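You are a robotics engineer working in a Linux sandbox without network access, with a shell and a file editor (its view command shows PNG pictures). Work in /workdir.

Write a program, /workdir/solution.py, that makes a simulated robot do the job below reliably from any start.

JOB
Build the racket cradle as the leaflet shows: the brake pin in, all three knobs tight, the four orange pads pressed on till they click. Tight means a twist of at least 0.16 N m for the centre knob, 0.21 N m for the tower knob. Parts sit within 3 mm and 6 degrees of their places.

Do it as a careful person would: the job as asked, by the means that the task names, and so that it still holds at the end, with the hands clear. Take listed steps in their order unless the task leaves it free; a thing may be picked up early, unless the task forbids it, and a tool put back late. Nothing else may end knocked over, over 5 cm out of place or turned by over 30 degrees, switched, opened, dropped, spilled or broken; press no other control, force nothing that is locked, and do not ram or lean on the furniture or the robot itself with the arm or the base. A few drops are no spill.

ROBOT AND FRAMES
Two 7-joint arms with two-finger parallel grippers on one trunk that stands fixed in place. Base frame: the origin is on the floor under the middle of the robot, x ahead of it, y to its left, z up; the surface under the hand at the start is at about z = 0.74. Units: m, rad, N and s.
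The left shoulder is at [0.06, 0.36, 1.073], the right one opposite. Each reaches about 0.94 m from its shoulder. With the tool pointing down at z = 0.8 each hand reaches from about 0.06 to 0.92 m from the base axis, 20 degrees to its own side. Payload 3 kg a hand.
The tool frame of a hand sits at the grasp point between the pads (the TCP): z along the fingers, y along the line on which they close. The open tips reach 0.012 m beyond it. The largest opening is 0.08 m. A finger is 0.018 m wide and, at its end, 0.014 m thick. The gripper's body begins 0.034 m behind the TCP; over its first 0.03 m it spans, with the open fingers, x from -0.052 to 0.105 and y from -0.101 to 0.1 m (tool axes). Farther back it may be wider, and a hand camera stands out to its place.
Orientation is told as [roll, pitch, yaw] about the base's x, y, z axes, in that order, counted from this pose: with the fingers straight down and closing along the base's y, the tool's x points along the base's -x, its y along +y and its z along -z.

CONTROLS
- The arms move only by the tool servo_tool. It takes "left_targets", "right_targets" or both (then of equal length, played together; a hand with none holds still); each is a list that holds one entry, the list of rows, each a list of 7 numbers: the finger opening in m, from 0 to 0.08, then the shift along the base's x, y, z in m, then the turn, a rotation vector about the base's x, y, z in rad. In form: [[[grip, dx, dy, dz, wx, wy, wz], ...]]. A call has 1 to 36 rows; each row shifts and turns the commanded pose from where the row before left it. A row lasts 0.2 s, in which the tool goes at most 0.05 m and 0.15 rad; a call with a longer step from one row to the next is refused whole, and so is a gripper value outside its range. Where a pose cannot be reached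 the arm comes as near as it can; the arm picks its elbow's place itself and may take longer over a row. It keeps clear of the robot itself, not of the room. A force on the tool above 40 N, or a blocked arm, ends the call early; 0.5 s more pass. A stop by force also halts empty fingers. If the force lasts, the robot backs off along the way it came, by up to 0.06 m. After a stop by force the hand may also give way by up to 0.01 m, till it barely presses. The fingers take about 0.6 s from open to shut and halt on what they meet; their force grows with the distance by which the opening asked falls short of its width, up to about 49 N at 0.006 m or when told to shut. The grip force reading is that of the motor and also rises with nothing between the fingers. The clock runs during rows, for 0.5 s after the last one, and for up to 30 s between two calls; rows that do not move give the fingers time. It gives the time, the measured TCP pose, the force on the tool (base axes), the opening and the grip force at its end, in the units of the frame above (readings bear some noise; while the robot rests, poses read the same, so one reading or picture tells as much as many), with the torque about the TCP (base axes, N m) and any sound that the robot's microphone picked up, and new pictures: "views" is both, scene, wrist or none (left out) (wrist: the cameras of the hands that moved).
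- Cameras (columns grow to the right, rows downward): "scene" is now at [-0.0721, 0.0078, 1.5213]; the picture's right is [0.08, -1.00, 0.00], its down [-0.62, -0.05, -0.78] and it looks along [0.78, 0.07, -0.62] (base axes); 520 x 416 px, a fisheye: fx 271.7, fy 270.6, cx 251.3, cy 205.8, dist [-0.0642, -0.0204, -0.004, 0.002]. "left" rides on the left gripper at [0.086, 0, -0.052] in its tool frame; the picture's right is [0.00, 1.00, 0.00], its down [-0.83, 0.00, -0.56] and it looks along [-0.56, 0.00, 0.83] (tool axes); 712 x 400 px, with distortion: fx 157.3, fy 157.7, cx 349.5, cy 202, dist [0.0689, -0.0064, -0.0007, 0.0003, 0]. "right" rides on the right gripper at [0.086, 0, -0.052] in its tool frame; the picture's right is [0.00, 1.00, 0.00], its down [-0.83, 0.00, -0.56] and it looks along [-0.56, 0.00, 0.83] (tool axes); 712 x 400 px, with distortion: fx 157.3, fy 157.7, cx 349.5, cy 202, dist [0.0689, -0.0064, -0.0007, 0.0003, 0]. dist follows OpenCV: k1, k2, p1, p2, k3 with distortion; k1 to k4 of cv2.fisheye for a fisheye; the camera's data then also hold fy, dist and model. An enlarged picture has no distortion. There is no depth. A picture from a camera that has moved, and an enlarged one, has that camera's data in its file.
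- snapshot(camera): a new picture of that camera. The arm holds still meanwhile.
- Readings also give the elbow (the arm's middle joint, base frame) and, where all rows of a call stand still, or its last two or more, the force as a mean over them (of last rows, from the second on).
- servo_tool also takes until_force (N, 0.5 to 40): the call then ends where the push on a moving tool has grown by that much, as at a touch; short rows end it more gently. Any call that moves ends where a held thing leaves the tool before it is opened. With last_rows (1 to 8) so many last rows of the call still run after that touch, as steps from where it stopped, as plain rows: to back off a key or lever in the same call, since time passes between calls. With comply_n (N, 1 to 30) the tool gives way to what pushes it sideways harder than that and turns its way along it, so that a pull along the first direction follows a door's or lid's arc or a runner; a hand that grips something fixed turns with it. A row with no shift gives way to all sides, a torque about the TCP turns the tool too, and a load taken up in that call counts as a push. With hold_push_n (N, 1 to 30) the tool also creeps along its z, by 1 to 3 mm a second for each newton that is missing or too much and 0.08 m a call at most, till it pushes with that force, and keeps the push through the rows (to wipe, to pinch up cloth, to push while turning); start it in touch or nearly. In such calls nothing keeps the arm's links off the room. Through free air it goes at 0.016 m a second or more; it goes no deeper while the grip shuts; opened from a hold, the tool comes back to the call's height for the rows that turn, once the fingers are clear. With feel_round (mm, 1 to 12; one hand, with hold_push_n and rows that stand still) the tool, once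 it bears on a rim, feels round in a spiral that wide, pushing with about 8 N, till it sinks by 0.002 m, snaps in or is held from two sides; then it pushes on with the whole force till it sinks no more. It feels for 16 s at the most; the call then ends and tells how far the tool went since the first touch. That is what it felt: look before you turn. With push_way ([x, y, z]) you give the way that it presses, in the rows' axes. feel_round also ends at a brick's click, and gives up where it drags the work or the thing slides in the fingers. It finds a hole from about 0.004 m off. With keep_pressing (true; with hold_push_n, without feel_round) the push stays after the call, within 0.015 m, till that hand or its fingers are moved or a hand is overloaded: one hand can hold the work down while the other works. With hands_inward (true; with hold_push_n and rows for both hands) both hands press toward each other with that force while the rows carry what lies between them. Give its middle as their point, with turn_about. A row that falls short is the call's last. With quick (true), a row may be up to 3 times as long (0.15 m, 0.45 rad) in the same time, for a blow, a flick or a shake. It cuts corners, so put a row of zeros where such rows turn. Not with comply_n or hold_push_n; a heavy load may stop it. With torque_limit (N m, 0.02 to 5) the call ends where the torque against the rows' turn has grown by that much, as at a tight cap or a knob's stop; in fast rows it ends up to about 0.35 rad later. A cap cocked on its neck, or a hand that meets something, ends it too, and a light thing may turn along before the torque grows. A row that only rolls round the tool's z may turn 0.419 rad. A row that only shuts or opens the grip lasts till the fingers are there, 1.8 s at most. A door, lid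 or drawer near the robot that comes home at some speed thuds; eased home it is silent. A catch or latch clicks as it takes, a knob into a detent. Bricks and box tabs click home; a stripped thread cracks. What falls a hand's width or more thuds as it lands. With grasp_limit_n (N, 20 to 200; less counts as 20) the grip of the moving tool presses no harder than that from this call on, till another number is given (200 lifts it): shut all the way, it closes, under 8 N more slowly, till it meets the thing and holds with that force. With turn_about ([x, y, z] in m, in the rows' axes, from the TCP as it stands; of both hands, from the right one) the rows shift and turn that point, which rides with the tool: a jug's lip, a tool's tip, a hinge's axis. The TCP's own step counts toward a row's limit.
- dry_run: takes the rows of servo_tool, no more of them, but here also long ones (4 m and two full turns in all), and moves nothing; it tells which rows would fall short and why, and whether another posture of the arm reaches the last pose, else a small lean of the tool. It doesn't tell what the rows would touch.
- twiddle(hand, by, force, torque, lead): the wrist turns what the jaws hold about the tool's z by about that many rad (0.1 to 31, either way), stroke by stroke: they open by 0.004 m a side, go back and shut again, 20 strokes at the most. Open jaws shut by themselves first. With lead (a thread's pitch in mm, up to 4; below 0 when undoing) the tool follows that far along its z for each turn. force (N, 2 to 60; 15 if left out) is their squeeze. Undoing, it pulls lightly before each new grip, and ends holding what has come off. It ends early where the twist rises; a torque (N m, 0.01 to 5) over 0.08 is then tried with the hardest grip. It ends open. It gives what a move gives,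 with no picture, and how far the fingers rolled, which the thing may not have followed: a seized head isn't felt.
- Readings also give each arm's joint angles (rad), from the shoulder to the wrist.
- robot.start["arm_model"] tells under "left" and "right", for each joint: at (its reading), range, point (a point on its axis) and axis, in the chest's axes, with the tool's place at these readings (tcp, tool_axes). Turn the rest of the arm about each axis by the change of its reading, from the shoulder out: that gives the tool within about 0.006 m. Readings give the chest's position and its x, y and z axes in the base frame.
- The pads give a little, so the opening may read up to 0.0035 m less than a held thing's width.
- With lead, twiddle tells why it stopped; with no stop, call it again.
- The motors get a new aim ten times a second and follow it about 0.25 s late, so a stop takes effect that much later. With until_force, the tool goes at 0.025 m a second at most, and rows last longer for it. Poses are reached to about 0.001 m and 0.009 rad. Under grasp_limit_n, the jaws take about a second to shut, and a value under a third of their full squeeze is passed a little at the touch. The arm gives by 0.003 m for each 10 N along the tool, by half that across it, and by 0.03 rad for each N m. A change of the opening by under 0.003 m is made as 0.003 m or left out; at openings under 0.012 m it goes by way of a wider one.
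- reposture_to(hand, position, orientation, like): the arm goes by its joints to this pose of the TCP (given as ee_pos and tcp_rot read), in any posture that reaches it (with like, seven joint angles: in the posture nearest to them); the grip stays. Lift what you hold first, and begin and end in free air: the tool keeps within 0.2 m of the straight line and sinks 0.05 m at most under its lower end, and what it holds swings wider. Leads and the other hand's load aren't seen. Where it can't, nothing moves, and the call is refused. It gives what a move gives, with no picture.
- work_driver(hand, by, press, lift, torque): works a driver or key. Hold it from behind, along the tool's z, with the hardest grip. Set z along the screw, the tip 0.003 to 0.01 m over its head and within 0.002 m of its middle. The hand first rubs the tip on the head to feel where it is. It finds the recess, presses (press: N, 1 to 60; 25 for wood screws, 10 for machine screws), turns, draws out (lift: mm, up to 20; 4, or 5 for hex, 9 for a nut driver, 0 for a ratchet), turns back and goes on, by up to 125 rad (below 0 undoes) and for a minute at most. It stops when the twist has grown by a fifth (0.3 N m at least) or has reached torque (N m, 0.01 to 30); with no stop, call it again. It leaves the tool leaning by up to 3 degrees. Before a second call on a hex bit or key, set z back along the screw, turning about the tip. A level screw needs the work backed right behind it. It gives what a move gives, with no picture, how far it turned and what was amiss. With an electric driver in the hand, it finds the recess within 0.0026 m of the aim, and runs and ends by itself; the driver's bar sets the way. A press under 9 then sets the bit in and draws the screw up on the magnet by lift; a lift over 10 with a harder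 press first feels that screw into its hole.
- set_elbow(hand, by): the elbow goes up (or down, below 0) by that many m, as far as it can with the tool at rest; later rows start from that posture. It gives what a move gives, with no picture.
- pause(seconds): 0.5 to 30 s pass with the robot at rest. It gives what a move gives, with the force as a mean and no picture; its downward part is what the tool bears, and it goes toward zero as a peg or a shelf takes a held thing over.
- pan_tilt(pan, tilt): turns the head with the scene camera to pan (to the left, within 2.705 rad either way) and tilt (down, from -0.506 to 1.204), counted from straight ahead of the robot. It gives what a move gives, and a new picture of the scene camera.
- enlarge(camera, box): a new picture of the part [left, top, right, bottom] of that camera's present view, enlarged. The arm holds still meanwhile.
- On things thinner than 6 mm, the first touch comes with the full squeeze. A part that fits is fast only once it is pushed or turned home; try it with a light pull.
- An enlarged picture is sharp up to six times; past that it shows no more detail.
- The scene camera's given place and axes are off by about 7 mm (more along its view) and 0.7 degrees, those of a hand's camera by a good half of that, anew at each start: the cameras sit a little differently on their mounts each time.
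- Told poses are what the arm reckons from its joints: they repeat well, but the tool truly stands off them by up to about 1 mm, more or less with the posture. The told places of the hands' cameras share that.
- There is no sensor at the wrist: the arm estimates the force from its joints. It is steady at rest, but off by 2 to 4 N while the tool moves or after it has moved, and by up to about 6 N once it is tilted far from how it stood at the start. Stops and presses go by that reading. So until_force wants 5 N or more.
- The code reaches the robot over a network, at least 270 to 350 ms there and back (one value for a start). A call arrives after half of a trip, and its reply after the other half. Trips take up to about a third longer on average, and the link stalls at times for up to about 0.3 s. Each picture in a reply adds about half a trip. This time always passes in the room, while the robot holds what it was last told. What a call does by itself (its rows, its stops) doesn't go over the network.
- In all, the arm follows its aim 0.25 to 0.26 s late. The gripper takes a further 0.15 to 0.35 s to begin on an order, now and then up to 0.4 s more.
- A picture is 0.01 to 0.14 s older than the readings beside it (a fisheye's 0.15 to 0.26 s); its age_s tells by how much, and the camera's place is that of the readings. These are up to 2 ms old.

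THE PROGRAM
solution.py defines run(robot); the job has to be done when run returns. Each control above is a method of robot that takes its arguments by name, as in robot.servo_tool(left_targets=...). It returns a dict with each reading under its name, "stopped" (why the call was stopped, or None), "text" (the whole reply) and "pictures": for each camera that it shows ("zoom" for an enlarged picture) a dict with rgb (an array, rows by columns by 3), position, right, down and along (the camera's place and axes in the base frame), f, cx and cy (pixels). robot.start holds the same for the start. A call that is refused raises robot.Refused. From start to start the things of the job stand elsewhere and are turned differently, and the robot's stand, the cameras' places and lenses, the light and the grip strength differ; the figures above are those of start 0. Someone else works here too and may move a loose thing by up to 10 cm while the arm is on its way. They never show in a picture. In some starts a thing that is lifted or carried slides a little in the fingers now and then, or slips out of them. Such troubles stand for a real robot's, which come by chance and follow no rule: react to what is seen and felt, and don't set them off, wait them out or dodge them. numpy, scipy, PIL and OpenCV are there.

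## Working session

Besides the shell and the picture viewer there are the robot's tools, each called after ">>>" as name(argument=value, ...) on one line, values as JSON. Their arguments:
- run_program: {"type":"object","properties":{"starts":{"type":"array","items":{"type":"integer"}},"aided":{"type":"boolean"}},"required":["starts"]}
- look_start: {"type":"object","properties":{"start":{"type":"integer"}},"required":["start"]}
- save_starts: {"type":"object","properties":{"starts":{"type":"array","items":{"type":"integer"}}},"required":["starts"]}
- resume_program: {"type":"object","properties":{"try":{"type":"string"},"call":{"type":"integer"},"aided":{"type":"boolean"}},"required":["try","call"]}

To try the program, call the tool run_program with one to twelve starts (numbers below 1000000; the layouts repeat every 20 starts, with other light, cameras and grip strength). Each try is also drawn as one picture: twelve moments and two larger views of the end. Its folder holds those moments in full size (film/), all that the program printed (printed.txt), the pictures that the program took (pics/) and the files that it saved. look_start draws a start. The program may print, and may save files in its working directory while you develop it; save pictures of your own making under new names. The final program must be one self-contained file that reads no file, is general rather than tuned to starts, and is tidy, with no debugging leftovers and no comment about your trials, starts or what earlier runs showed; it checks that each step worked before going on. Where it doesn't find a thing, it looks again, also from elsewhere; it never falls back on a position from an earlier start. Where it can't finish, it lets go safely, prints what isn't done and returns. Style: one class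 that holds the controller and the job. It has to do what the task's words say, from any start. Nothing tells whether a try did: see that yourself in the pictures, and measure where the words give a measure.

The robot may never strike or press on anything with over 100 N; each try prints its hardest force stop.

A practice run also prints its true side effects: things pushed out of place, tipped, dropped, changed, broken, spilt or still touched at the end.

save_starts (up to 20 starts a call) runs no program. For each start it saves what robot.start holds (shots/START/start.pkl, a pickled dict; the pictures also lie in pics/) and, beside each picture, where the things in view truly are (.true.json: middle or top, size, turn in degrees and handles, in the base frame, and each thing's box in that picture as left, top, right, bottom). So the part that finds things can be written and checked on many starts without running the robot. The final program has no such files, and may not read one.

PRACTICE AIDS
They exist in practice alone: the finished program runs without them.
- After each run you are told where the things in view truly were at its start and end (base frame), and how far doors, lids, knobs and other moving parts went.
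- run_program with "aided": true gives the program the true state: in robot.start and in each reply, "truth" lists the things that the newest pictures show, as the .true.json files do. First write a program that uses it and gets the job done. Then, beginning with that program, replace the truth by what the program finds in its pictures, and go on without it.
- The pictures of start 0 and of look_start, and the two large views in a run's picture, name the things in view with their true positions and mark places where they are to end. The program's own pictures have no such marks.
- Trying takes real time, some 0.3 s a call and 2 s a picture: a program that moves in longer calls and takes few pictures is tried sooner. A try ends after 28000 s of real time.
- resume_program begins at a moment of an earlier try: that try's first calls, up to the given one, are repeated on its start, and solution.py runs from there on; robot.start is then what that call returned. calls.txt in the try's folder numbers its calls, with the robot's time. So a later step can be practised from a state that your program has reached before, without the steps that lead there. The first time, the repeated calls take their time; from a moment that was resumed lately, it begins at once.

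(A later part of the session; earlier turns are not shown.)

View /tmp/leaf.png

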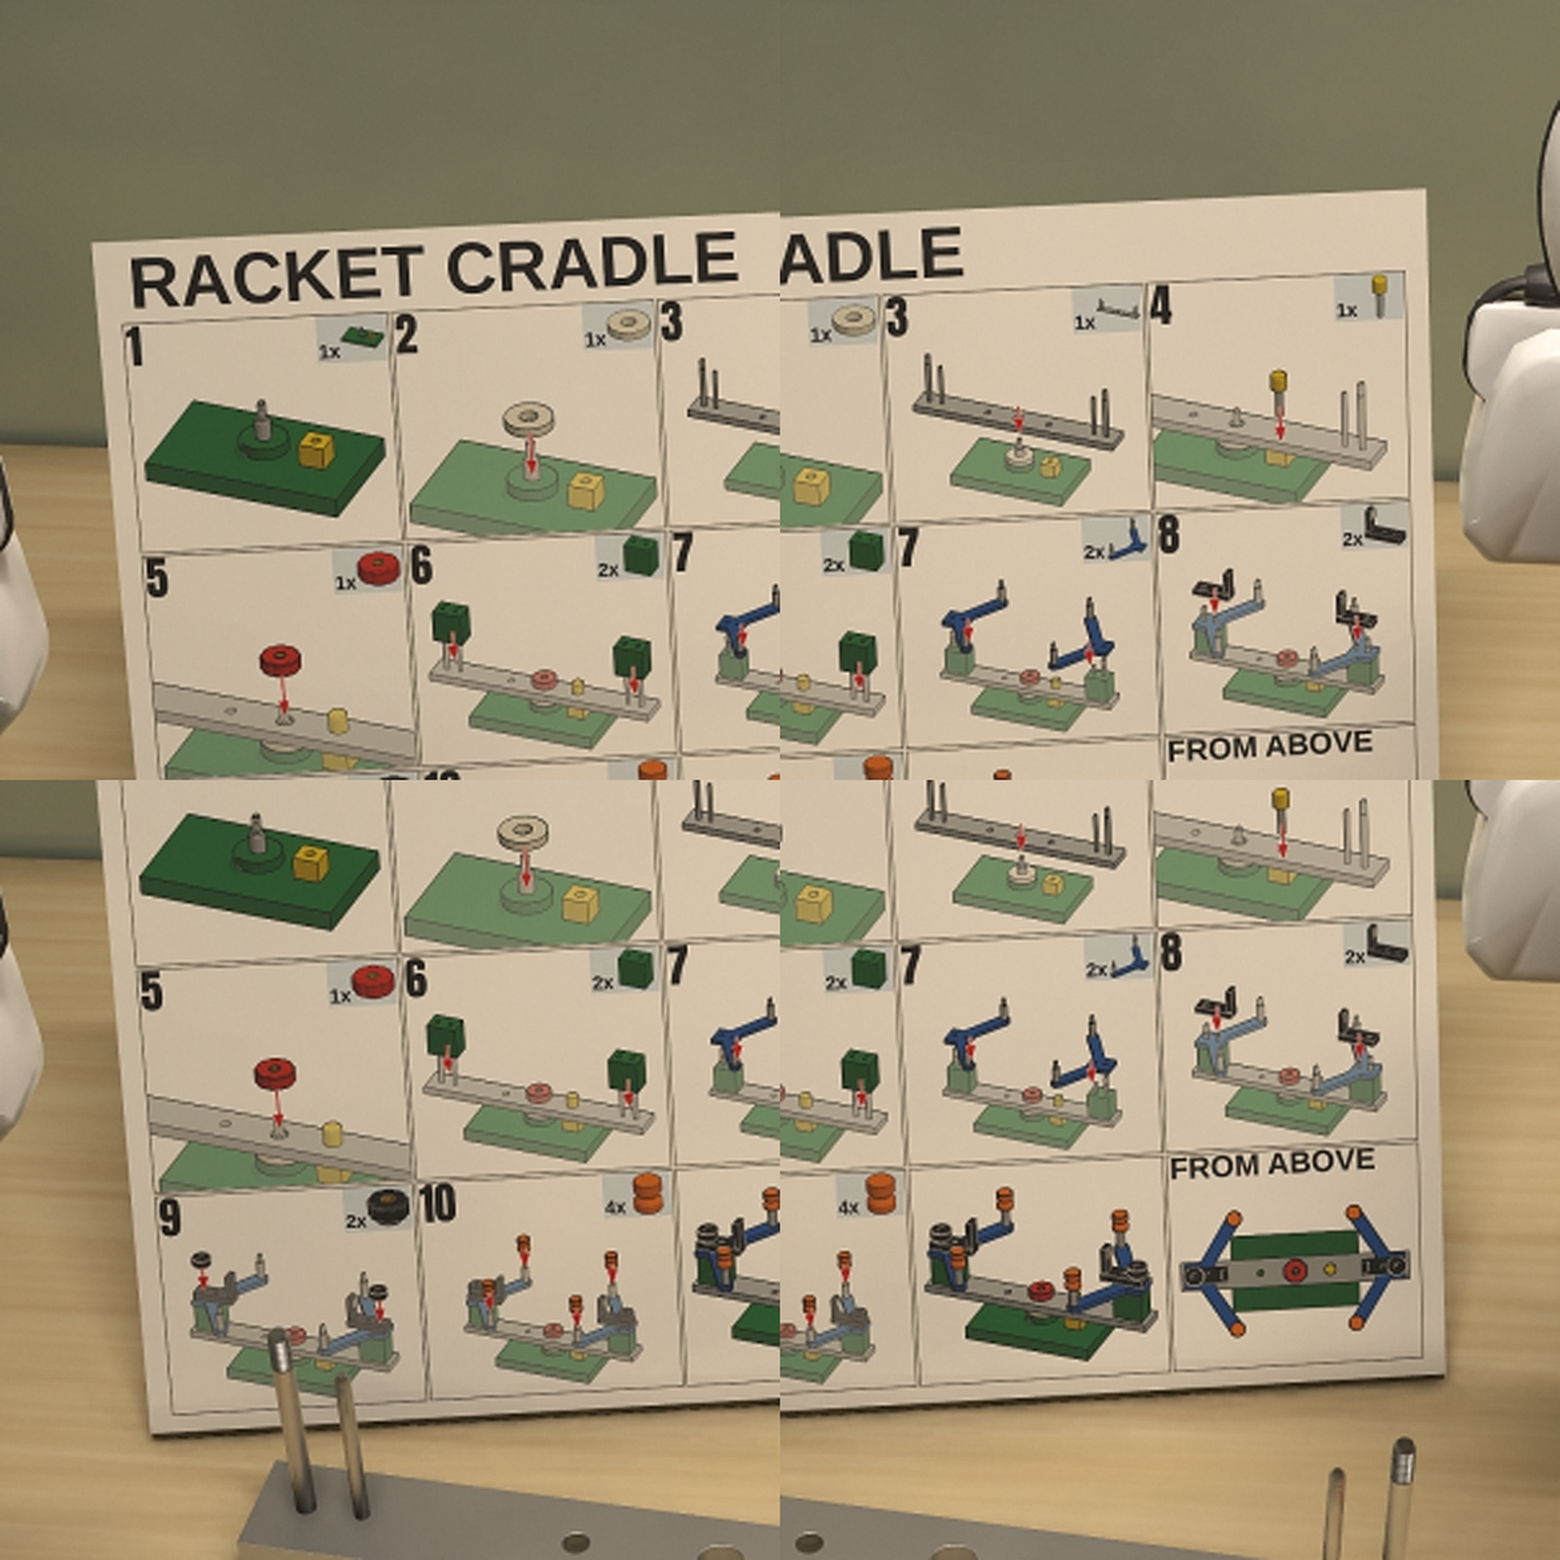

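View /tmp/parts.png

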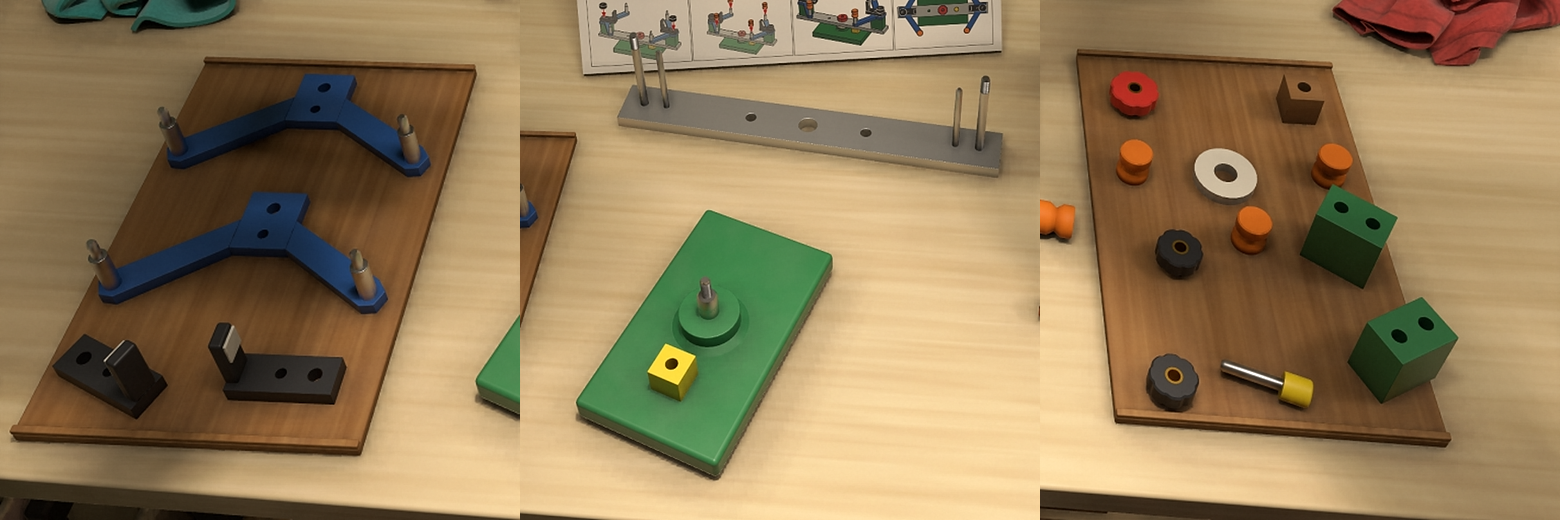

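View /workdir/runs/002_start0/film.png

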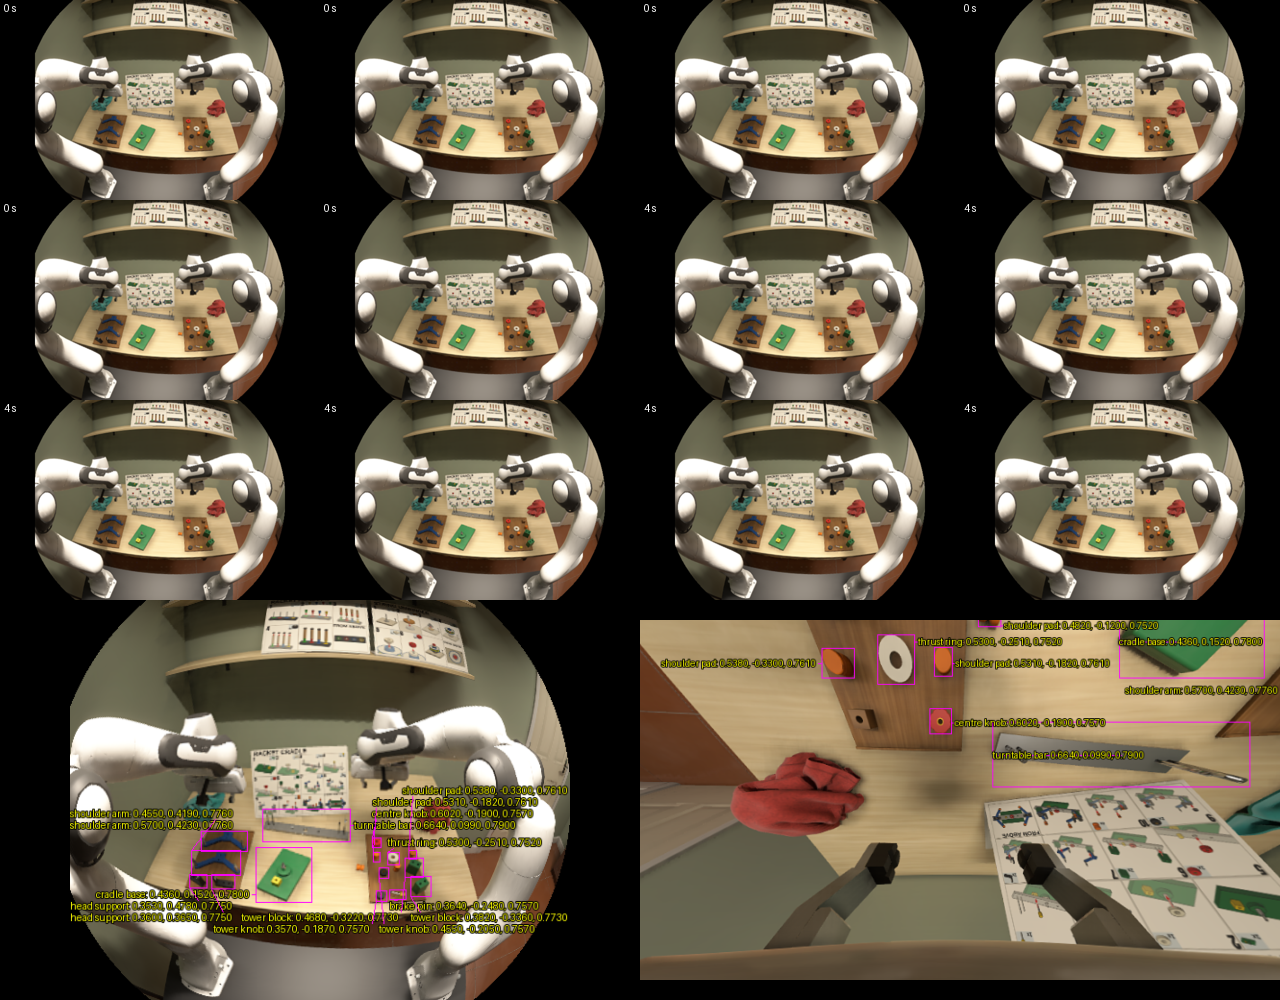

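```bash
cd /workdir; python3 -c "
import json,pickle,glob
for s in range(20):
    d=pickle.load(open(f'shots/{s}/start.pkl','rb'))
    print('== ',s,d['left_ee_pos'],d['right_ee_pos'],d['left_tcp_rot'],d['right_tcp_rot'],d['chest position'],d['head pan, tilt'])
    T={}
    for c in ('scene','left','right'):
        for t in json.load(open(f'shots/{s}/pics/000_{c}.true.json'))['things']:
            T[(t['name'],tuple(t['centre']))]=t
    for k in sorted(T):
        t=T[k]; print('  ',t['name'][:14].ljust(14),*['%.3f'%v for v in t['centre']],int(t['yaw']),t['tilt'], '' if s else t['size'], end=' |')
    print()
"
python3 -c "
from PIL import Image
for k in range(2):
    W=Image.new('RGB',(4*480,3*330))
    for i in range(10):
        s=k*10+i
        im=Image.open(f'shots/{s}/pics/000_scene.png').crop((100,130,420,350)).resize((480,330),Image.LANCZOS)
        W.paste(im,((i%4)*480,(i//4)*330))
    W.save(f'/tmp/all{k}.png')
"
```

```text
==  0 [0.4959, 0.3503, 1.0454] [0.6544, -0.1626, 1.0024] [0.0, 0.0, -0.001] [0.0, 0.0, 0.002] [0.0, -0.0001, 1.0729] [0.086, 0.674]
   brake pin      0.364 -0.248 0.757 -17 91 [0.018, 0.018, 0.057] |   centre knob    0.602 -0.190 0.757 90 0 [0.038, 0.038, 0.018] |   cradle base    0.436 0.152 0.780 160 0 [0.2, 0.12, 0.079] |   head support   0.353 0.478 0.775 69 0 [0.069, 0.026, 0.054] |   head support   0.360 0.365 0.775 -88 0 [0.069, 0.026, 0.054] |   shoulder arm   0.455 0.419 0.776 2 0 [0.09, 0.198, 0.056] |   shoulder arm   0.570 0.423 0.776 2 0 [0.09, 0.198, 0.056] |   shoulder pad   0.482 -0.120 0.752 -9 90 [0.024, 0.024, 0.027] |   shoulder pad   0.531 -0.182 0.761 -109 0 [0.024, 0.024, 0.027] |   shoulder pad   0.538 -0.330 0.761 127 0 [0.024, 0.024, 0.027] |   thrust ring    0.530 -0.251 0.752 -79 0 [0.046, 0.044, 0.009] |   tower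 block    0.382 -0.336 0.773 118 0 [0.046, 0.032, 0.05] |   tower block    0.468 -0.322 0.773 57 0 [0.046, 0.032, 0.05] |   tower knob     0.357 -0.187 0.757 65 0 [0.032, 0.032, 0.018] |   tower knob     0.455 -0.205 0.757 90 0 [0.032, 0.032, 0.018] |   turntable bar  0.664 0.099 0.790 -96 0 [0.36, 0.045, 0.1] |
==  1 [0.5771, 0.2977, 1.0297] [0.5925, -0.1803, 1.1031] [0.0, -0.002, 0.002] [0.0, 0.0, 0.001] [0.0002, -0.0002, 1.073] [0.059, 0.876]
   brake pin      0.537 -0.184 0.757 -10 91  |   centre knob    0.691 -0.286 0.757 3 0  |   cradle base    0.577 0.127 0.780 130 0  |   head support   0.541 0.413 0.775 -91 0  |   head support   0.543 0.518 0.775 -91 0  |   shoulder arm   0.639 0.462 0.776 -1 0  |   shoulder arm   0.754 0.459 0.776 -1 0  |   shoulder pad   0.528 -0.111 0.761 -97 0  |   shoulder pad   0.529 -0.302 0.761 27 0  |   shoulder pad   0.622 -0.201 0.761 -138 0  |   thrust ring    0.752 -0.205 0.752 90 0  |   tower block    0.596 -0.308 0.773 -159 0  |   tower block    0.680 -0.149 0.773 -90 0  |   tower knob     0.521 -0.248 0.757 -101 0  |   tower knob     0.759 -0.309 0.757 178 0  |   turntable bar  0.775 0.134 0.790 -103 0  |
==  2 [0.4791, 0.2918, 1.0145] [0.5296, -0.1406, 1.0139] [0.0, 0.0, 0.003] [0.0, 0.002, 0.004] [0.0, 0.0, 1.0729] [-0.042, 0.735]
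   brake pin      0.689 -0.321 0.776 87 0  |   centre knob    0.697 -0.191 0.757 87 0  |   cradle base    0.550 0.130 0.780 169 0  |   head support   0.467 0.480 0.775 -83 0  |   head support   0.480 0.376 0.775 -83 0  |   shoulder arm   0.570 0.439 0.776 7 0  |   shoulder arm   0.684 0.453 0.776 7 0  |   shoulder pad   0.459 -0.195 0.761 -118 0  |   shoulder pad   0.556 -0.151 0.761 92 0  |   shoulder pad   0.620 -0.297 0.761 111 0  |   thrust ring    0.693 -0.256 0.752 87 0  |   tower block    0.486 -0.264 0.773 87 0  |   tower block    0.629 -0.355 0.773 -75 0  |   tower knob     0.519 -0.344 0.757 66 0  |   tower knob     0.538 -0.236 0.757 -90 0  |   turntable bar  0.722 0.091 0.790 93 0  |
==  3 [0.5189, 0.3841, 1.0947] [0.6147, -0.1162, 1.0895] [0.0, 0.0, 0.0] [-0.003, 0.0, 0.0] [-0.0001, -0.0001, 1.0729] [0.134, 0.674]
   brake pin      0.517 -0.222 0.757 58 91  |   centre knob    0.761 -0.136 0.757 -65 0  |   cradle base    0.668 0.174 0.780 -93 0  |   head support   0.487 0.569 0.772 115 9  |   head support   0.536 0.400 0.775 113 0  |   shoulder arm   0.624 0.453 0.776 6 0  |   shoulder arm   0.738 0.464 0.776 6 0  |   shoulder pad   0.548 -0.118 0.761 -175 0  |   shoulder pad   0.600 -0.292 0.761 -58 0  |   shoulder pad   0.637 -0.205 0.761 137 0  |   thrust ring    0.752 -0.205 0.752 90 0  |   tower block    0.670 -0.305 0.773 99 0  |   tower block    0.682 -0.139 0.773 105 0  |   tower knob     0.534 -0.282 0.757 -48 0  |   tower knob     0.605 -0.155 0.757 90 0  |   turntable bar  0.807 0.130 0.790 -92 0  |
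==  4 [0.5154, 0.3501, 1.0463] [0.5685, -0.1062, 1.0202] [0.0, 0.0, 0.0] [0.0, 0.0, 0.0] [0.0001, 0.0001, 1.0729] [0.164, 0.904]
   brake pin      0.570 -0.329 0.772 149 39  |   centre knob    0.602 -0.190 0.757 90 0  |   cradle base    0.441 0.172 0.780 -149 0  |   head support   0.357 0.503 0.775 -89 0  |   head support   0.359 0.398 0.775 -89 0  |   shoulder arm   0.455 0.452 0.776 1 0  |   shoulder arm   0.570 0.455 0.776 1 0  |   shoulder pad   0.383 -0.281 0.761 90 0  |   shoulder pad   0.406 -0.242 0.761 -166 0  |   shoulder pad   0.570 -0.135 0.753 47 0  |   thrust ring    0.602 -0.255 0.752 90 0  |   tower block    0.530 -0.309 0.773 -91 0  |   tower block    0.536 -0.236 0.773 43 0  |   tower knob     0.455 -0.305 0.757 90 0  |   tower knob     0.455 -0.205 0.757 90 0  |   turntable bar  0.656 0.099 0.790 -79 0  |
==  5 [0.4239, 0.3104, 1.014] [0.5132, -0.1344, 1.0751] [0.0, 0.0, 0.0] [0.0, 0.0, 0.0] [0.0, -0.0001, 1.073] [0.326, 0.763]
   brake pin      0.418 -0.158 0.757 -69 91  |   centre knob    0.602 -0.140 0.757 90 0  |   cradle base    0.426 0.144 0.780 128 0  |   head support   0.393 0.523 0.775 -95 0  |   head support   0.471 0.391 0.775 60 0  |   shoulder arm   0.486 0.568 0.776 -12 6  |   shoulder arm   0.610 0.490 0.776 176 0  |   shoulder pad   0.364 -0.115 0.761 -80 0  |   shoulder pad   0.478 -0.251 0.761 0 0  |   shoulder pad   0.490 -0.207 0.761 175 0  |   thrust ring    0.583 -0.217 0.752 -159 0  |   tower block    0.530 -0.149 0.773 -90 0  |   tower block    0.548 -0.305 0.773 32 0  |   tower knob     0.364 -0.273 0.757 -29 0  |   tower knob     0.418 -0.257 0.757 0 0  |   turntable bar  0.639 0.140 0.790 -96 0  |
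==  6 [0.4824, 0.4706, 1.0813] [0.5931, 0.0034, 1.0996] [0.0, 0.0, 0.0] [0.0, 0.0, 0.0] [-0.0001, -0.0001, 1.0728] [-0.042, 0.855]
   brake pin      0.422 -0.144 0.757 -78 91  |   centre knob    0.641 -0.143 0.757 88 0  |   cradle base    0.481 0.207 0.780 -108 0  |   head support   0.375 0.582 0.767 67 0  |   head support   0.437 0.498 0.775 54 0  |   shoulder arm   0.531 0.482 0.776 -2 0  |   shoulder arm   0.646 0.478 0.776 -2 0  |   shoulder pad   0.408 -0.211 0.761 0 0  |   shoulder pad   0.448 -0.192 0.761 174 0  |   shoulder pad   0.515 -0.101 0.761 -146 0  |   thrust ring    0.581 -0.290 0.752 -56 0  |   tower block    0.576 -0.212 0.773 -16 0  |   tower block    0.581 -0.144 0.773 73 0  |   tower knob     0.491 -0.254 0.757 88 0  |   tower knob     0.509 -0.198 0.757 34 0  |   turntable bar  0.690 0.131 0.790 78 0  |
==  7 [0.6068, 0.3179, 1.0058] [0.6146, -0.2282, 1.0599] [0.0, 0.0, 0.0] [0.0, 0.0, 0.0] [-0.0, 0.0001, 1.0731] [-0.161, 0.625]
   brake pin      0.550 -0.198 0.757 -2 91  |   centre knob    0.752 -0.190 0.757 90 0  |   cradle base    0.565 0.022 0.780 -68 0  |   head support   0.507 0.395 0.775 -94 0  |   head support   0.513 0.500 0.775 -94 0  |   shoulder arm   0.607 0.440 0.776 -4 0  |   shoulder arm   0.721 0.432 0.776 -4 0  |   shoulder pad   0.462 -0.120 0.752 37 90  |   shoulder pad   0.511 -0.307 0.761 -62 0  |   shoulder pad   0.512 -0.197 0.761 -9 0  |   thrust ring    0.752 -0.255 0.752 90 0  |   tower block    0.670 -0.247 0.773 162 0  |   tower block    0.704 -0.348 0.773 174 0  |   tower knob     0.596 -0.266 0.757 -17 0  |   tower knob     0.770 -0.349 0.757 99 0  |   turntable bar  0.768 0.094 0.790 70 0  |
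==  8 [0.5774, 0.2516, 1.0568] [0.5349, -0.2104, 1.07] [0.0, 0.0, 0.0] [0.0, -0.002, 0.0] [-0.0, -0.0001, 1.0729] [0.248, 0.969]
   brake pin      0.465 -0.354 0.757 164 91  |   centre knob    0.602 -0.190 0.757 90 0  |   cradle base    0.462 0.007 0.780 15 0  |   head support   0.368 0.409 0.775 -92 0  |   head support   0.389 0.525 0.775 -99 0  |   shoulder arm   0.467 0.457 0.776 -2 0  |   shoulder arm   0.582 0.452 0.776 -2 0  |   shoulder pad   0.383 -0.281 0.761 90 0  |   shoulder pad   0.485 -0.305 0.761 -121 0  |   shoulder pad   0.503 -0.153 0.761 37 0  |   thrust ring    0.588 -0.252 0.752 0 0  |   tower block    0.516 -0.232 0.773 126 0  |   tower block    0.530 -0.309 0.773 -90 0  |   tower knob     0.435 -0.197 0.757 172 0  |   tower knob     0.582 -0.356 0.757 -120 0  |   turntable bar  0.634 0.057 0.790 -86 0  |
==  9 [0.5764, 0.3298, 1.0486] [0.5847, -0.2193, 1.1103] [0.0, 0.0, 0.0] [0.0, 0.0, 0.0] [-0.0001, -0.0, 1.073] [0.291, 0.857]
   brake pin      0.702 -0.270 0.776 90 0  |   centre knob    0.702 -0.140 0.757 90 0  |   cradle base    0.518 0.030 0.780 -90 0  |   head support   0.488 0.554 0.775 -53 15  |   head support   0.500 0.426 0.775 -48 0  |   shoulder arm   0.596 0.445 0.776 2 0  |   shoulder arm   0.711 0.449 0.776 2 0  |   shoulder pad   0.483 -0.179 0.761 90 0  |   shoulder pad   0.483 -0.127 0.761 90 0  |   shoulder pad   0.534 -0.215 0.761 -89 0  |   thrust ring    0.702 -0.205 0.752 90 0  |   tower block    0.614 -0.302 0.773 106 0  |   tower block    0.638 -0.157 0.773 60 0  |   tower knob     0.576 -0.156 0.757 -35 0  |   tower knob     0.616 -0.233 0.757 102 0  |   turntable bar  0.728 0.119 0.790 -80 0  |
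==  10 [0.4657, 0.2869, 1.0222] [0.5265, -0.1, 1.0722] [0.0, 0.0, 0.0] [0.0, 0.0, 0.0] [0.0001, 0.0001, 1.0731] [0.527, 0.887]
   brake pin      0.541 -0.282 0.756 -16 82  |   centre knob    0.602 -0.140 0.757 90 0  |   cradle base    0.431 0.084 0.780 -117 0  |   head support   0.369 0.515 0.775 -83 0  |   head support   0.387 0.365 0.775 -9 0  |   shoulder arm   0.472 0.473 0.776 7 0  |   shoulder arm   0.586 0.487 0.776 7 0  |   shoulder pad   0.438 -0.211 0.761 91 0  |   shoulder pad   0.483 -0.086 0.753 -24 0  |   shoulder pad   0.498 -0.299 0.761 -87 0  |   thrust ring    0.592 -0.223 0.752 -90 0  |   tower block    0.475 -0.144 0.773 -91 0  |   tower block    0.517 -0.211 0.773 4 0  |   tower knob     0.380 -0.170 0.757 -113 0  |   tower knob     0.455 -0.255 0.757 90 0  |   turntable bar  0.627 0.117 0.790 -78 0  |
==  11 [0.4526, 0.2475, 1.0515] [0.5207, -0.1301, 1.1092] [0.0, 0.0, 0.0] [0.0, 0.0, 0.0] [0.0002, -0.0001, 1.0729] [0.485, 0.632]
   brake pin      0.690 -0.256 0.757 -63 91  |   centre knob    0.732 -0.144 0.757 -85 0  |   cradle base    0.597 0.182 0.780 -44 0  |   head support   0.491 0.611 0.752 -171 95  |   head support   0.524 0.398 0.775 -82 0  |   shoulder arm   0.613 0.462 0.776 8 0  |   shoulder arm   0.727 0.478 0.776 8 0  |   shoulder pad   0.473 -0.238 0.753 70 0  |   shoulder pad   0.580 -0.210 0.761 -29 0  |   shoulder pad   0.609 -0.299 0.761 -159 0  |   thrust ring    0.752 -0.205 0.752 90 0  |   tower block    0.547 -0.282 0.773 -171 0  |   tower block    0.680 -0.149 0.773 -90 0  |   tower knob     0.623 -0.140 0.757 -179 0  |   tower knob     0.631 -0.235 0.757 176 0  |   turntable bar  0.810 0.108 0.790 -80 0  |
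==  12 [0.4563, 0.2706, 1.0033] [0.6136, -0.2026, 1.075] [0.002, 0.002, -0.002] [0.0, 0.0, 0.002] [0.0, 0.0001, 1.0731] [0.483, 0.899]
   brake pin      0.706 -0.203 0.757 -168 91  |   centre knob    0.741 -0.137 0.757 76 0  |   cradle base    0.623 0.070 0.780 26 0  |   head support   0.514 0.567 0.775 67 0  |   head support   0.517 0.417 0.775 -109 0  |   shoulder arm   0.617 0.499 0.776 -4 0  |   shoulder arm   0.732 0.490 0.776 -4 0  |   shoulder pad   0.533 -0.231 0.761 90 0  |   shoulder pad   0.591 -0.300 0.761 104 0  |   shoulder pad   0.685 -0.086 0.753 145 0  |   thrust ring    0.752 -0.205 0.752 90 0  |   tower block    0.660 -0.291 0.773 -119 0  |   tower block    0.680 -0.149 0.773 -90 0  |   tower knob     0.592 -0.247 0.757 -167 0  |   tower knob     0.595 -0.140 0.757 -151 0  |   turntable bar  0.811 0.107 0.790 -80 0  |
==  13 [0.5854, 0.3639, 1.0272] [0.5399, -0.1981, 1.0788] [0.0, -0.002, 0.0] [-0.003, 0.003, 0.0] [0.0001, 0.0, 1.073] [0.414, 0.55]
   brake pin      0.706 -0.202 0.757 25 91  |   centre knob    0.852 -0.140 0.757 90 0  |   cradle base    0.707 0.061 0.780 -108 0  |   head support   0.657 0.411 0.775 -96 0  |   head support   0.667 0.515 0.775 -96 0  |   shoulder arm   0.759 0.452 0.776 -6 0  |   shoulder arm   0.873 0.441 0.776 -6 0  |   shoulder pad   0.603 -0.191 0.761 -6 0  |   shoulder pad   0.617 -0.257 0.761 10 0  |   shoulder pad   0.658 -0.195 0.761 -121 0  |   thrust ring    0.852 -0.205 0.752 90 0  |   tower block    0.775 -0.289 0.773 -168 0  |   tower block    0.778 -0.228 0.773 -159 0  |   tower knob     0.695 -0.130 0.757 -137 0  |   tower knob     0.705 -0.255 0.757 90 0  |   turntable bar  0.899 0.112 0.790 -93 0  |
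==  14 [0.4161, 0.3239, 1.049] [0.5111, -0.1095, 1.0707] [0.0, 0.0, 0.0] [0.0, 0.0, 0.0] [-0.0, 0.0001, 1.0728] [0.098, 0.754]
   brake pin      0.784 -0.239 0.757 75 91  |   centre knob    0.802 -0.090 0.757 90 0  |   cradle base    0.614 0.221 0.780 -28 0  |   head support   0.579 0.481 0.775 -49 0  |   head support   0.582 0.568 0.775 -92 0  |   shoulder arm   0.678 0.511 0.776 -2 0  |   shoulder arm   0.792 0.580 0.776 -7 0  |   shoulder pad   0.606 -0.072 0.761 -118 0  |   shoulder pad   0.659 -0.254 0.761 117 0  |   shoulder pad   0.668 -0.128 0.761 64 0  |   thrust ring    0.802 -0.155 0.752 90 0  |   tower block    0.730 -0.209 0.773 -90 0  |   tower block    0.730 -0.099 0.773 -90 0  |   tower knob     0.655 -0.205 0.757 90 0  |   tower knob     0.740 -0.157 0.757 -3 0  |   turntable bar  0.838 0.155 0.790 -84 0  |
==  15 [0.4647, 0.3783, 1.0821] [0.6516, -0.1399, 1.0443] [0.0, 0.0, 0.0] [0.0, 0.0, 0.002] [-0.0001, 0.0001, 1.073] [0.428, 0.824]
   brake pin      0.498 -0.189 0.757 -50 91  |   centre knob    0.702 -0.090 0.757 90 0  |   cradle base    0.525 0.220 0.780 -98 0  |   head support   0.456 0.574 0.775 98 0  |   head support   0.462 0.485 0.775 -87 0  |   shoulder arm   0.570 0.545 0.776 0 0  |   shoulder arm   0.685 0.545 0.776 0 0  |   shoulder pad   0.555 -0.051 0.761 143 0  |   shoulder pad   0.594 -0.281 0.752 177 90  |   shoulder pad   0.643 -0.258 0.761 37 0  |   thrust ring    0.702 -0.155 0.752 90 0  |   tower block    0.613 -0.166 0.773 -77 0  |   tower block    0.630 -0.099 0.773 -90 0  |   tower knob     0.464 -0.136 0.757 -59 0  |   tower knob     0.543 -0.194 0.757 -95 0  |   turntable bar  0.722 0.176 0.790 -108 0  |
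==  16 [0.5408, 0.424, 1.0643] [0.6097, -0.1179, 1.0654] [0.0, -0.002, 0.0] [0.0, 0.002, 0.002] [0.0001, 0.0002, 1.0732] [0.445, 0.668]
   brake pin      0.731 -0.211 0.757 -19 91  |   centre knob    0.752 -0.090 0.757 90 0  |   cradle base    0.646 0.141 0.780 -61 0  |   head support   0.523 0.588 0.775 -88 0  |   head support   0.526 0.483 0.775 -88 0  |   shoulder arm   0.621 0.538 0.776 2 0  |   shoulder arm   0.736 0.542 0.776 2 0  |   shoulder pad   0.505 -0.036 0.753 61 0  |   shoulder pad   0.559 -0.163 0.761 -64 0  |   shoulder pad   0.601 -0.137 0.761 -179 0  |   thrust ring    0.752 -0.155 0.752 90 0  |   tower block    0.667 -0.146 0.773 -157 0  |   tower block    0.680 -0.209 0.773 -90 0  |   tower knob     0.582 -0.219 0.757 16 0  |   tower knob     0.630 -0.084 0.757 -130 0  |   turntable bar  0.817 0.171 0.790 -91 0  |
==  17 [0.6497, 0.1773, 1.0014] [0.5461, -0.3572, 1.0566] [0.0, 0.002, 0.004] [0.0, 0.0, 0.002] [-0.0001, -0.0001, 1.073] [-0.232, 0.635]
   brake pin      0.361 -0.405 0.757 136 91  |   centre knob    0.552 -0.340 0.757 90 0  |   cradle base    0.414 0.001 0.780 114 0  |   head support   0.343 0.344 0.775 -81 0  |   head support   0.348 0.195 0.775 94 0  |   shoulder arm   0.423 0.281 0.776 7 0  |   shoulder arm   0.537 0.295 0.776 7 0  |   shoulder pad   0.295 -0.286 0.753 74 0  |   shoulder pad   0.308 -0.414 0.761 83 0  |   shoulder pad   0.415 -0.414 0.761 86 0  |   thrust ring    0.552 -0.405 0.752 90 0  |   tower block    0.480 -0.349 0.773 -90 0  |   tower block    0.501 -0.508 0.773 -90 0  |   tower knob     0.405 -0.455 0.757 90 0  |   tower knob     0.482 -0.437 0.757 -67 0  |   turntable bar  0.595 -0.103 0.790 -94 0  |
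==  18 [0.4955, 0.3308, 1.0803] [0.4985, -0.1665, 1.0325] [0.0, 0.0, 0.0] [0.0, 0.0, 0.0] [0.0001, -0.0001, 1.0729] [0.482, 1.121]
   brake pin      0.550 -0.229 0.757 103 91  |   centre knob    0.752 -0.140 0.757 90 0  |   cradle base    0.568 0.168 0.780 19 0  |   head support   0.536 0.512 0.775 -90 0  |   head support   0.547 0.390 0.775 102 0  |   shoulder arm   0.634 0.459 0.776 0 0  |   shoulder arm   0.749 0.460 0.776 0 0  |   shoulder pad   0.532 -0.273 0.761 -148 0  |   shoulder pad   0.598 -0.101 0.761 176 0  |   shoulder pad   0.629 -0.208 0.761 158 0  |   thrust ring    0.752 -0.205 0.752 90 0  |   tower block    0.670 -0.308 0.773 -21 0  |   tower block    0.692 -0.204 0.773 -98 0  |   tower knob     0.605 -0.155 0.757 90 0  |   tower knob     0.606 -0.264 0.757 -171 0  |   turntable bar  0.772 0.118 0.790 85 0  |
==  19 [0.3998, 0.3505, 1.0696] [0.5536, -0.0374, 1.0901] [0.0, -0.001, 0.0] [0.0, 0.0, 0.0] [0.0001, 0.0, 1.0729] [0.4, 0.932]
   brake pin      0.475 -0.235 0.757 -73 91  |   centre knob    0.652 -0.090 0.757 90 0  |   cradle base    0.551 0.199 0.780 95 0  |   head support   0.427 0.474 0.775 -85 0  |   head support   0.489 0.616 0.775 89 0  |   shoulder arm   0.515 0.461 0.776 -170 0  |   shoulder arm   0.634 0.543 0.776 5 0  |   shoulder pad   0.408 -0.128 0.761 60 0  |   shoulder pad   0.433 -0.077 0.761 90 0  |   shoulder pad   0.517 -0.083 0.761 -22 0  |   thrust ring    0.652 -0.155 0.752 90 0  |   tower block    0.580 -0.209 0.773 -90 0  |   tower block    0.581 -0.145 0.773 -30 0  |   tower knob     0.491 -0.134 0.757 -85 0  |   tower knob     0.534 -0.225 0.757 -173 0  |   turntable bar  0.717 0.163 0.790 -82 0  |
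```

View /tmp/all0.png

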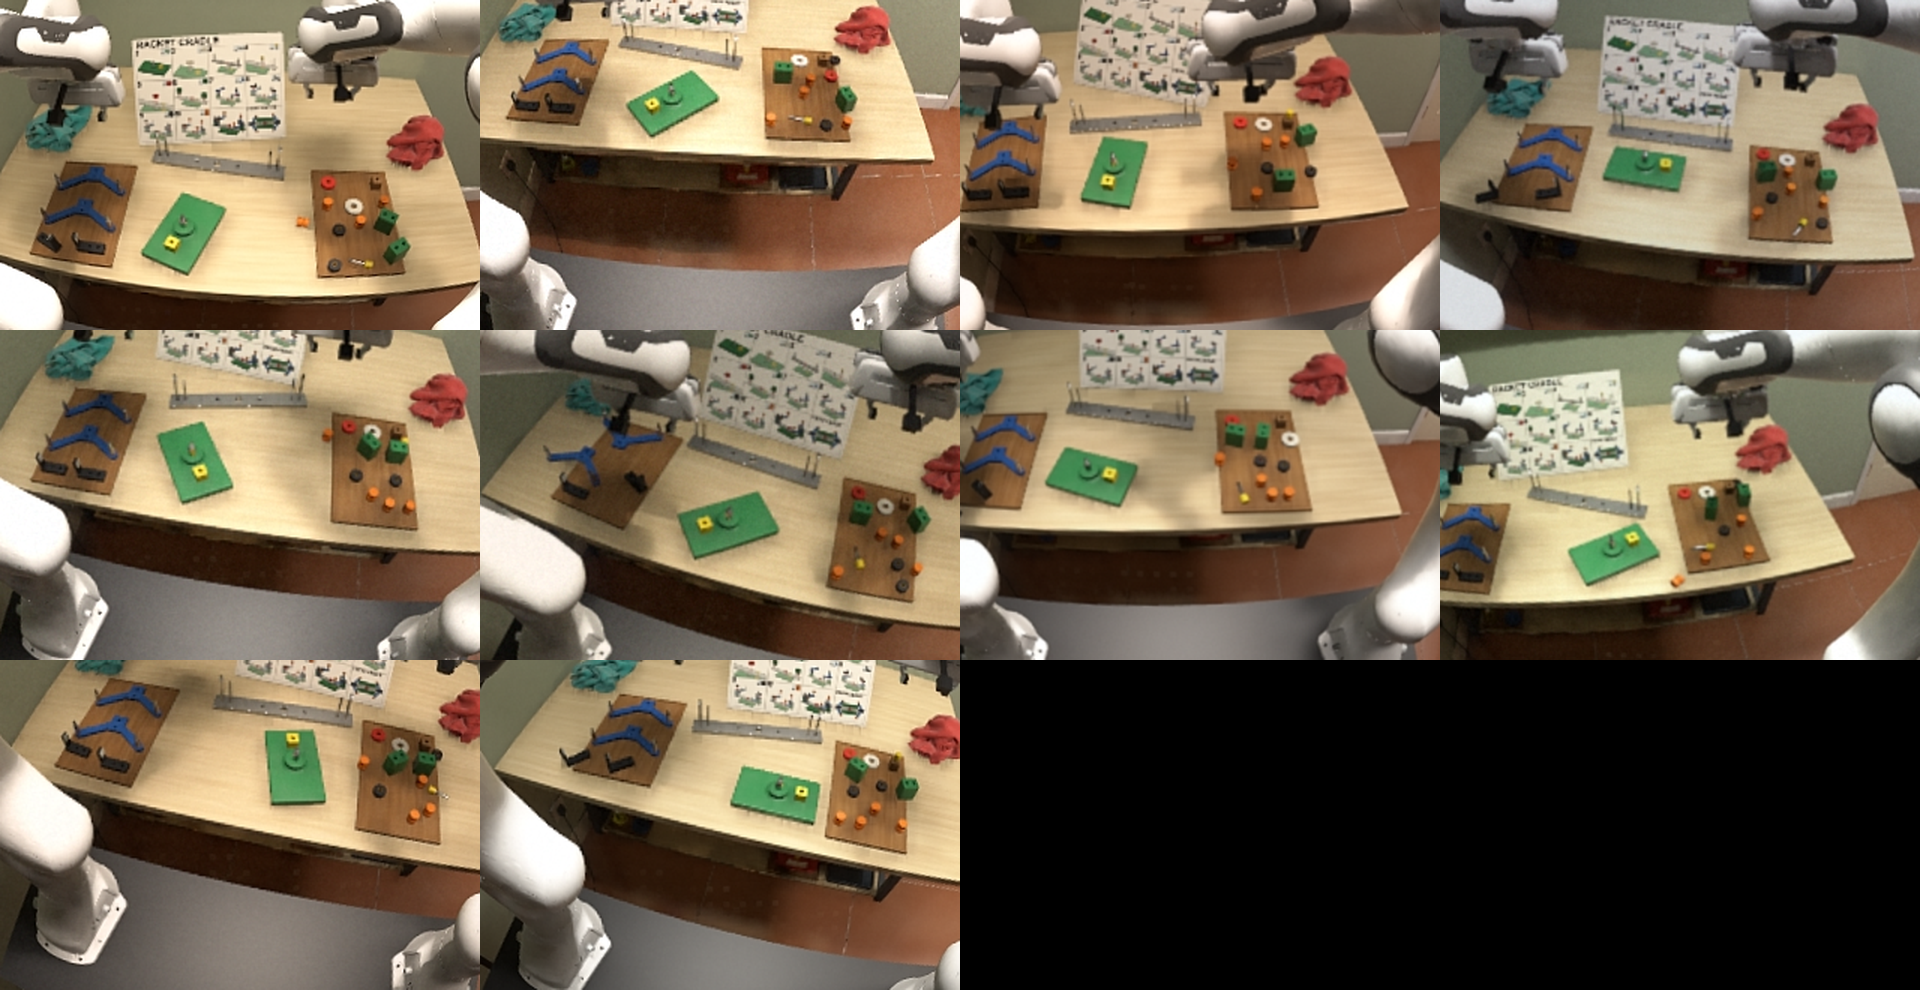

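View /tmp/all1.png

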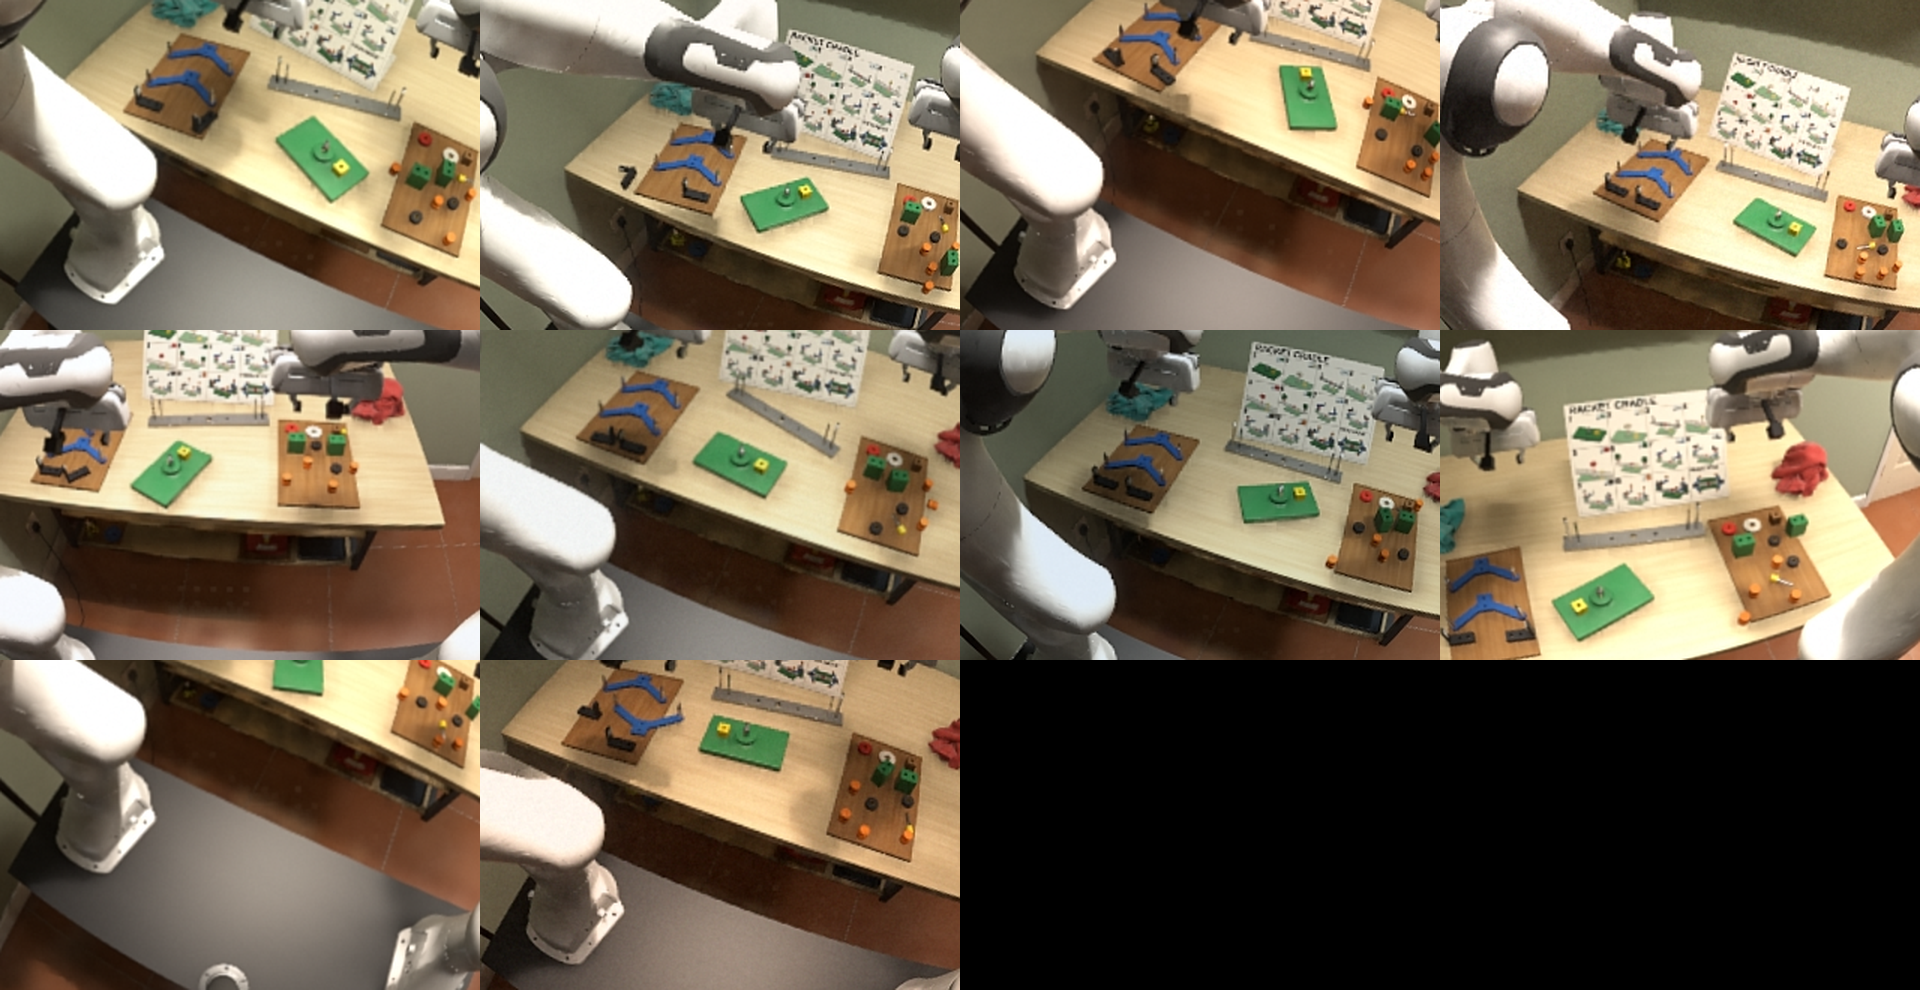

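```bash
mkdir -p /workdir/dev; cd /workdir; cat > dev/rb.py <<'EOF'
import numpy as np, time
from scipy.spatial.transform import Rotation as Rot
R0=np.diag([-1.,1,-1])
def rz(a): return Rot.from_euler('z',a).as_matrix()
def ry(a): return Rot.from_euler('y',a).as_matrix()
def rx(a): return Rot.from_euler('x',a).as_matrix()
class RB:
    def __init__(s,robot):
        s.r=robot; s.last=robot.start; s.grip={'left':.08,'right':.08}; s.st=dict(robot.start); s.n=0
    def upd(s,r):
        s.last=r; s.st.update(r); s.n+=1; return r
    def pose(s,h):
        return np.array(s.st[h+'_ee_pos']), Rot.from_euler('xyz',s.st[h+'_tcp_rot']).as_matrix()@R0
    def move(s,h,p=None,R=None,grip=None,step=.045,**kw):
        p0,Ra=s.pose(h)
        p=p0 if p is None else np.array(p,float); R=Ra if R is None else R
        if grip is not None: s.grip[h]=grip
        d=p-p0; w=Rot.from_matrix(R@Ra.T).as_rotvec()
        n=max(1,int(np.ceil(max(np.linalg.norm(d)/step,np.linalg.norm(w)/.14))))
        rows=[[s.grip[h],*(d/n),*(w/n)]]*n
        rows=[[float(v) for v in r] for r in rows]
        for i in range(0,n,36):
            r=s.upd(s.r.servo_tool(**{h+'_targets':[rows[i:i+36]]},**kw))
            if r['stopped']: print('STOP',r['stopped']); break
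        return r
    def zoom(s,cam,box):
        return s.upd(s.r.enlarge(camera=cam,box=[int(v) for v in box]))
    def zoomat(s,h,P,z=4):
        p,R=s.pose(h)
        c=p+R@np.array([.086,0,-.052]); A=np.array([[0,1,0],[-.826,0,-.5635],[-.5635,0,.826]])@R.T
        v=A@(np.array(P)-c); x=v[:2]/v[2]; r2=x@x; x=x*(1+.0689*r2-.0064*r2*r2)
        u=x*157.5+[349.5,202]; hw=712/z/2
        u=np.clip(u,[hw,hw],[712-hw,400-hw])
        return s.zoom(h,[u[0]-hw,u[1]-hw,u[0]+hw,u[1]+hw])
EOF
cat > solution.py <<'EOF'
import sys,os,time
sys.path.insert(0,'/workdir/dev')
from rb import *
def run(robot):
    print(os.getcwd())
    b=RB(robot)
    t=time.time()
    def look(h,P,yaw,dz,z=4,back=0.0,tilt=0):
        R=rz(np.radians(yaw))@R0@ry(np.radians(tilt))
        p=np.array(P)-R@np.array([back,0,dz])
        p0,_=b.pose(h)
        r=b.move(h,p,R)
        print('call',b.n,'err',np.round(b.pose(h)[0]-p,4),np.round(Rot.from_matrix(b.pose(h)[1]@R.T).as_rotvec(),4),round(time.time()-t,1))
        r=b.zoomat(h,P,z)
        print('pic',b.n,r['text'],{k:(v if k!='rgb' else v.shape) for k,v in r['pictures']['zoom'].items() if k in('rgb','f','cx','cy')},round(time.time()-t,1))
        return r
    r=b.move('left',[.45,.3,.95]); print(r['text']); print(r.keys())
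    for yaw in (0,90,-90):
        r=look('left',[.436,.152,.79],yaw,.08,4)
    print(r.keys(), r.get('truth'))
    look('left',[.436,.152,.77],0,.14,2.5)
    b.move('left',[.45,.3,.95])
    for yaw in (0,-90):
        look('left',[.455,.419,.77],yaw,.1,2.5)
    look('left',[.48,.419,.76],0,.07,5,back=.05)
    look('left',[.42,.33,.78],0,.07,6)
    for yaw in (0,90):
        look('left',[.36,.365,.77],yaw,.07,5)
    look('left',[.36,.365,.77],0,.07,5,back=.07)
    b.move('left',[.4,.45,1.0])
    b.move('right',[.6,-.16,.95])
    for yaw in (0,90):
        look('right',[.468,-.322,.78],yaw,.06,5)
    look('right',[.468,-.322,.78],0,.08,5,back=.08)
    look('right',[.602,-.19,.757],0,.07,6)
    look('right',[.602,-.19,.757],0,.07,6,back=.08)
    look('right',[.53,-.251,.757],0,.08,6)
    look('right',[.455,-.205,.757],0,.08,6)
    look('right',[.364,-.248,.757],0,.08,6)
    look('right',[.482,-.12,.757],0,.07,6)
    look('right',[.482,-.12,.757],90,.07,6)
    look('right',[.482,-.12,.757],-90,.07,6)
    b.move('right',[.55,-.1,.95],R0)
    look('right',[.65,-.05,.80],0,.08,4)
    look('right',[.65,-.05,.80],0,.08,4,back=.0,tilt=20)
    b.move('right',[.55,-.1,.95],R0)
    b.zoom('right',[230,200,470,400])
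    b.move('right',grip=.02); b.move('right')
    b.zoom('right',[290,215,410,335])
EOF
```

```text
(no output)
```

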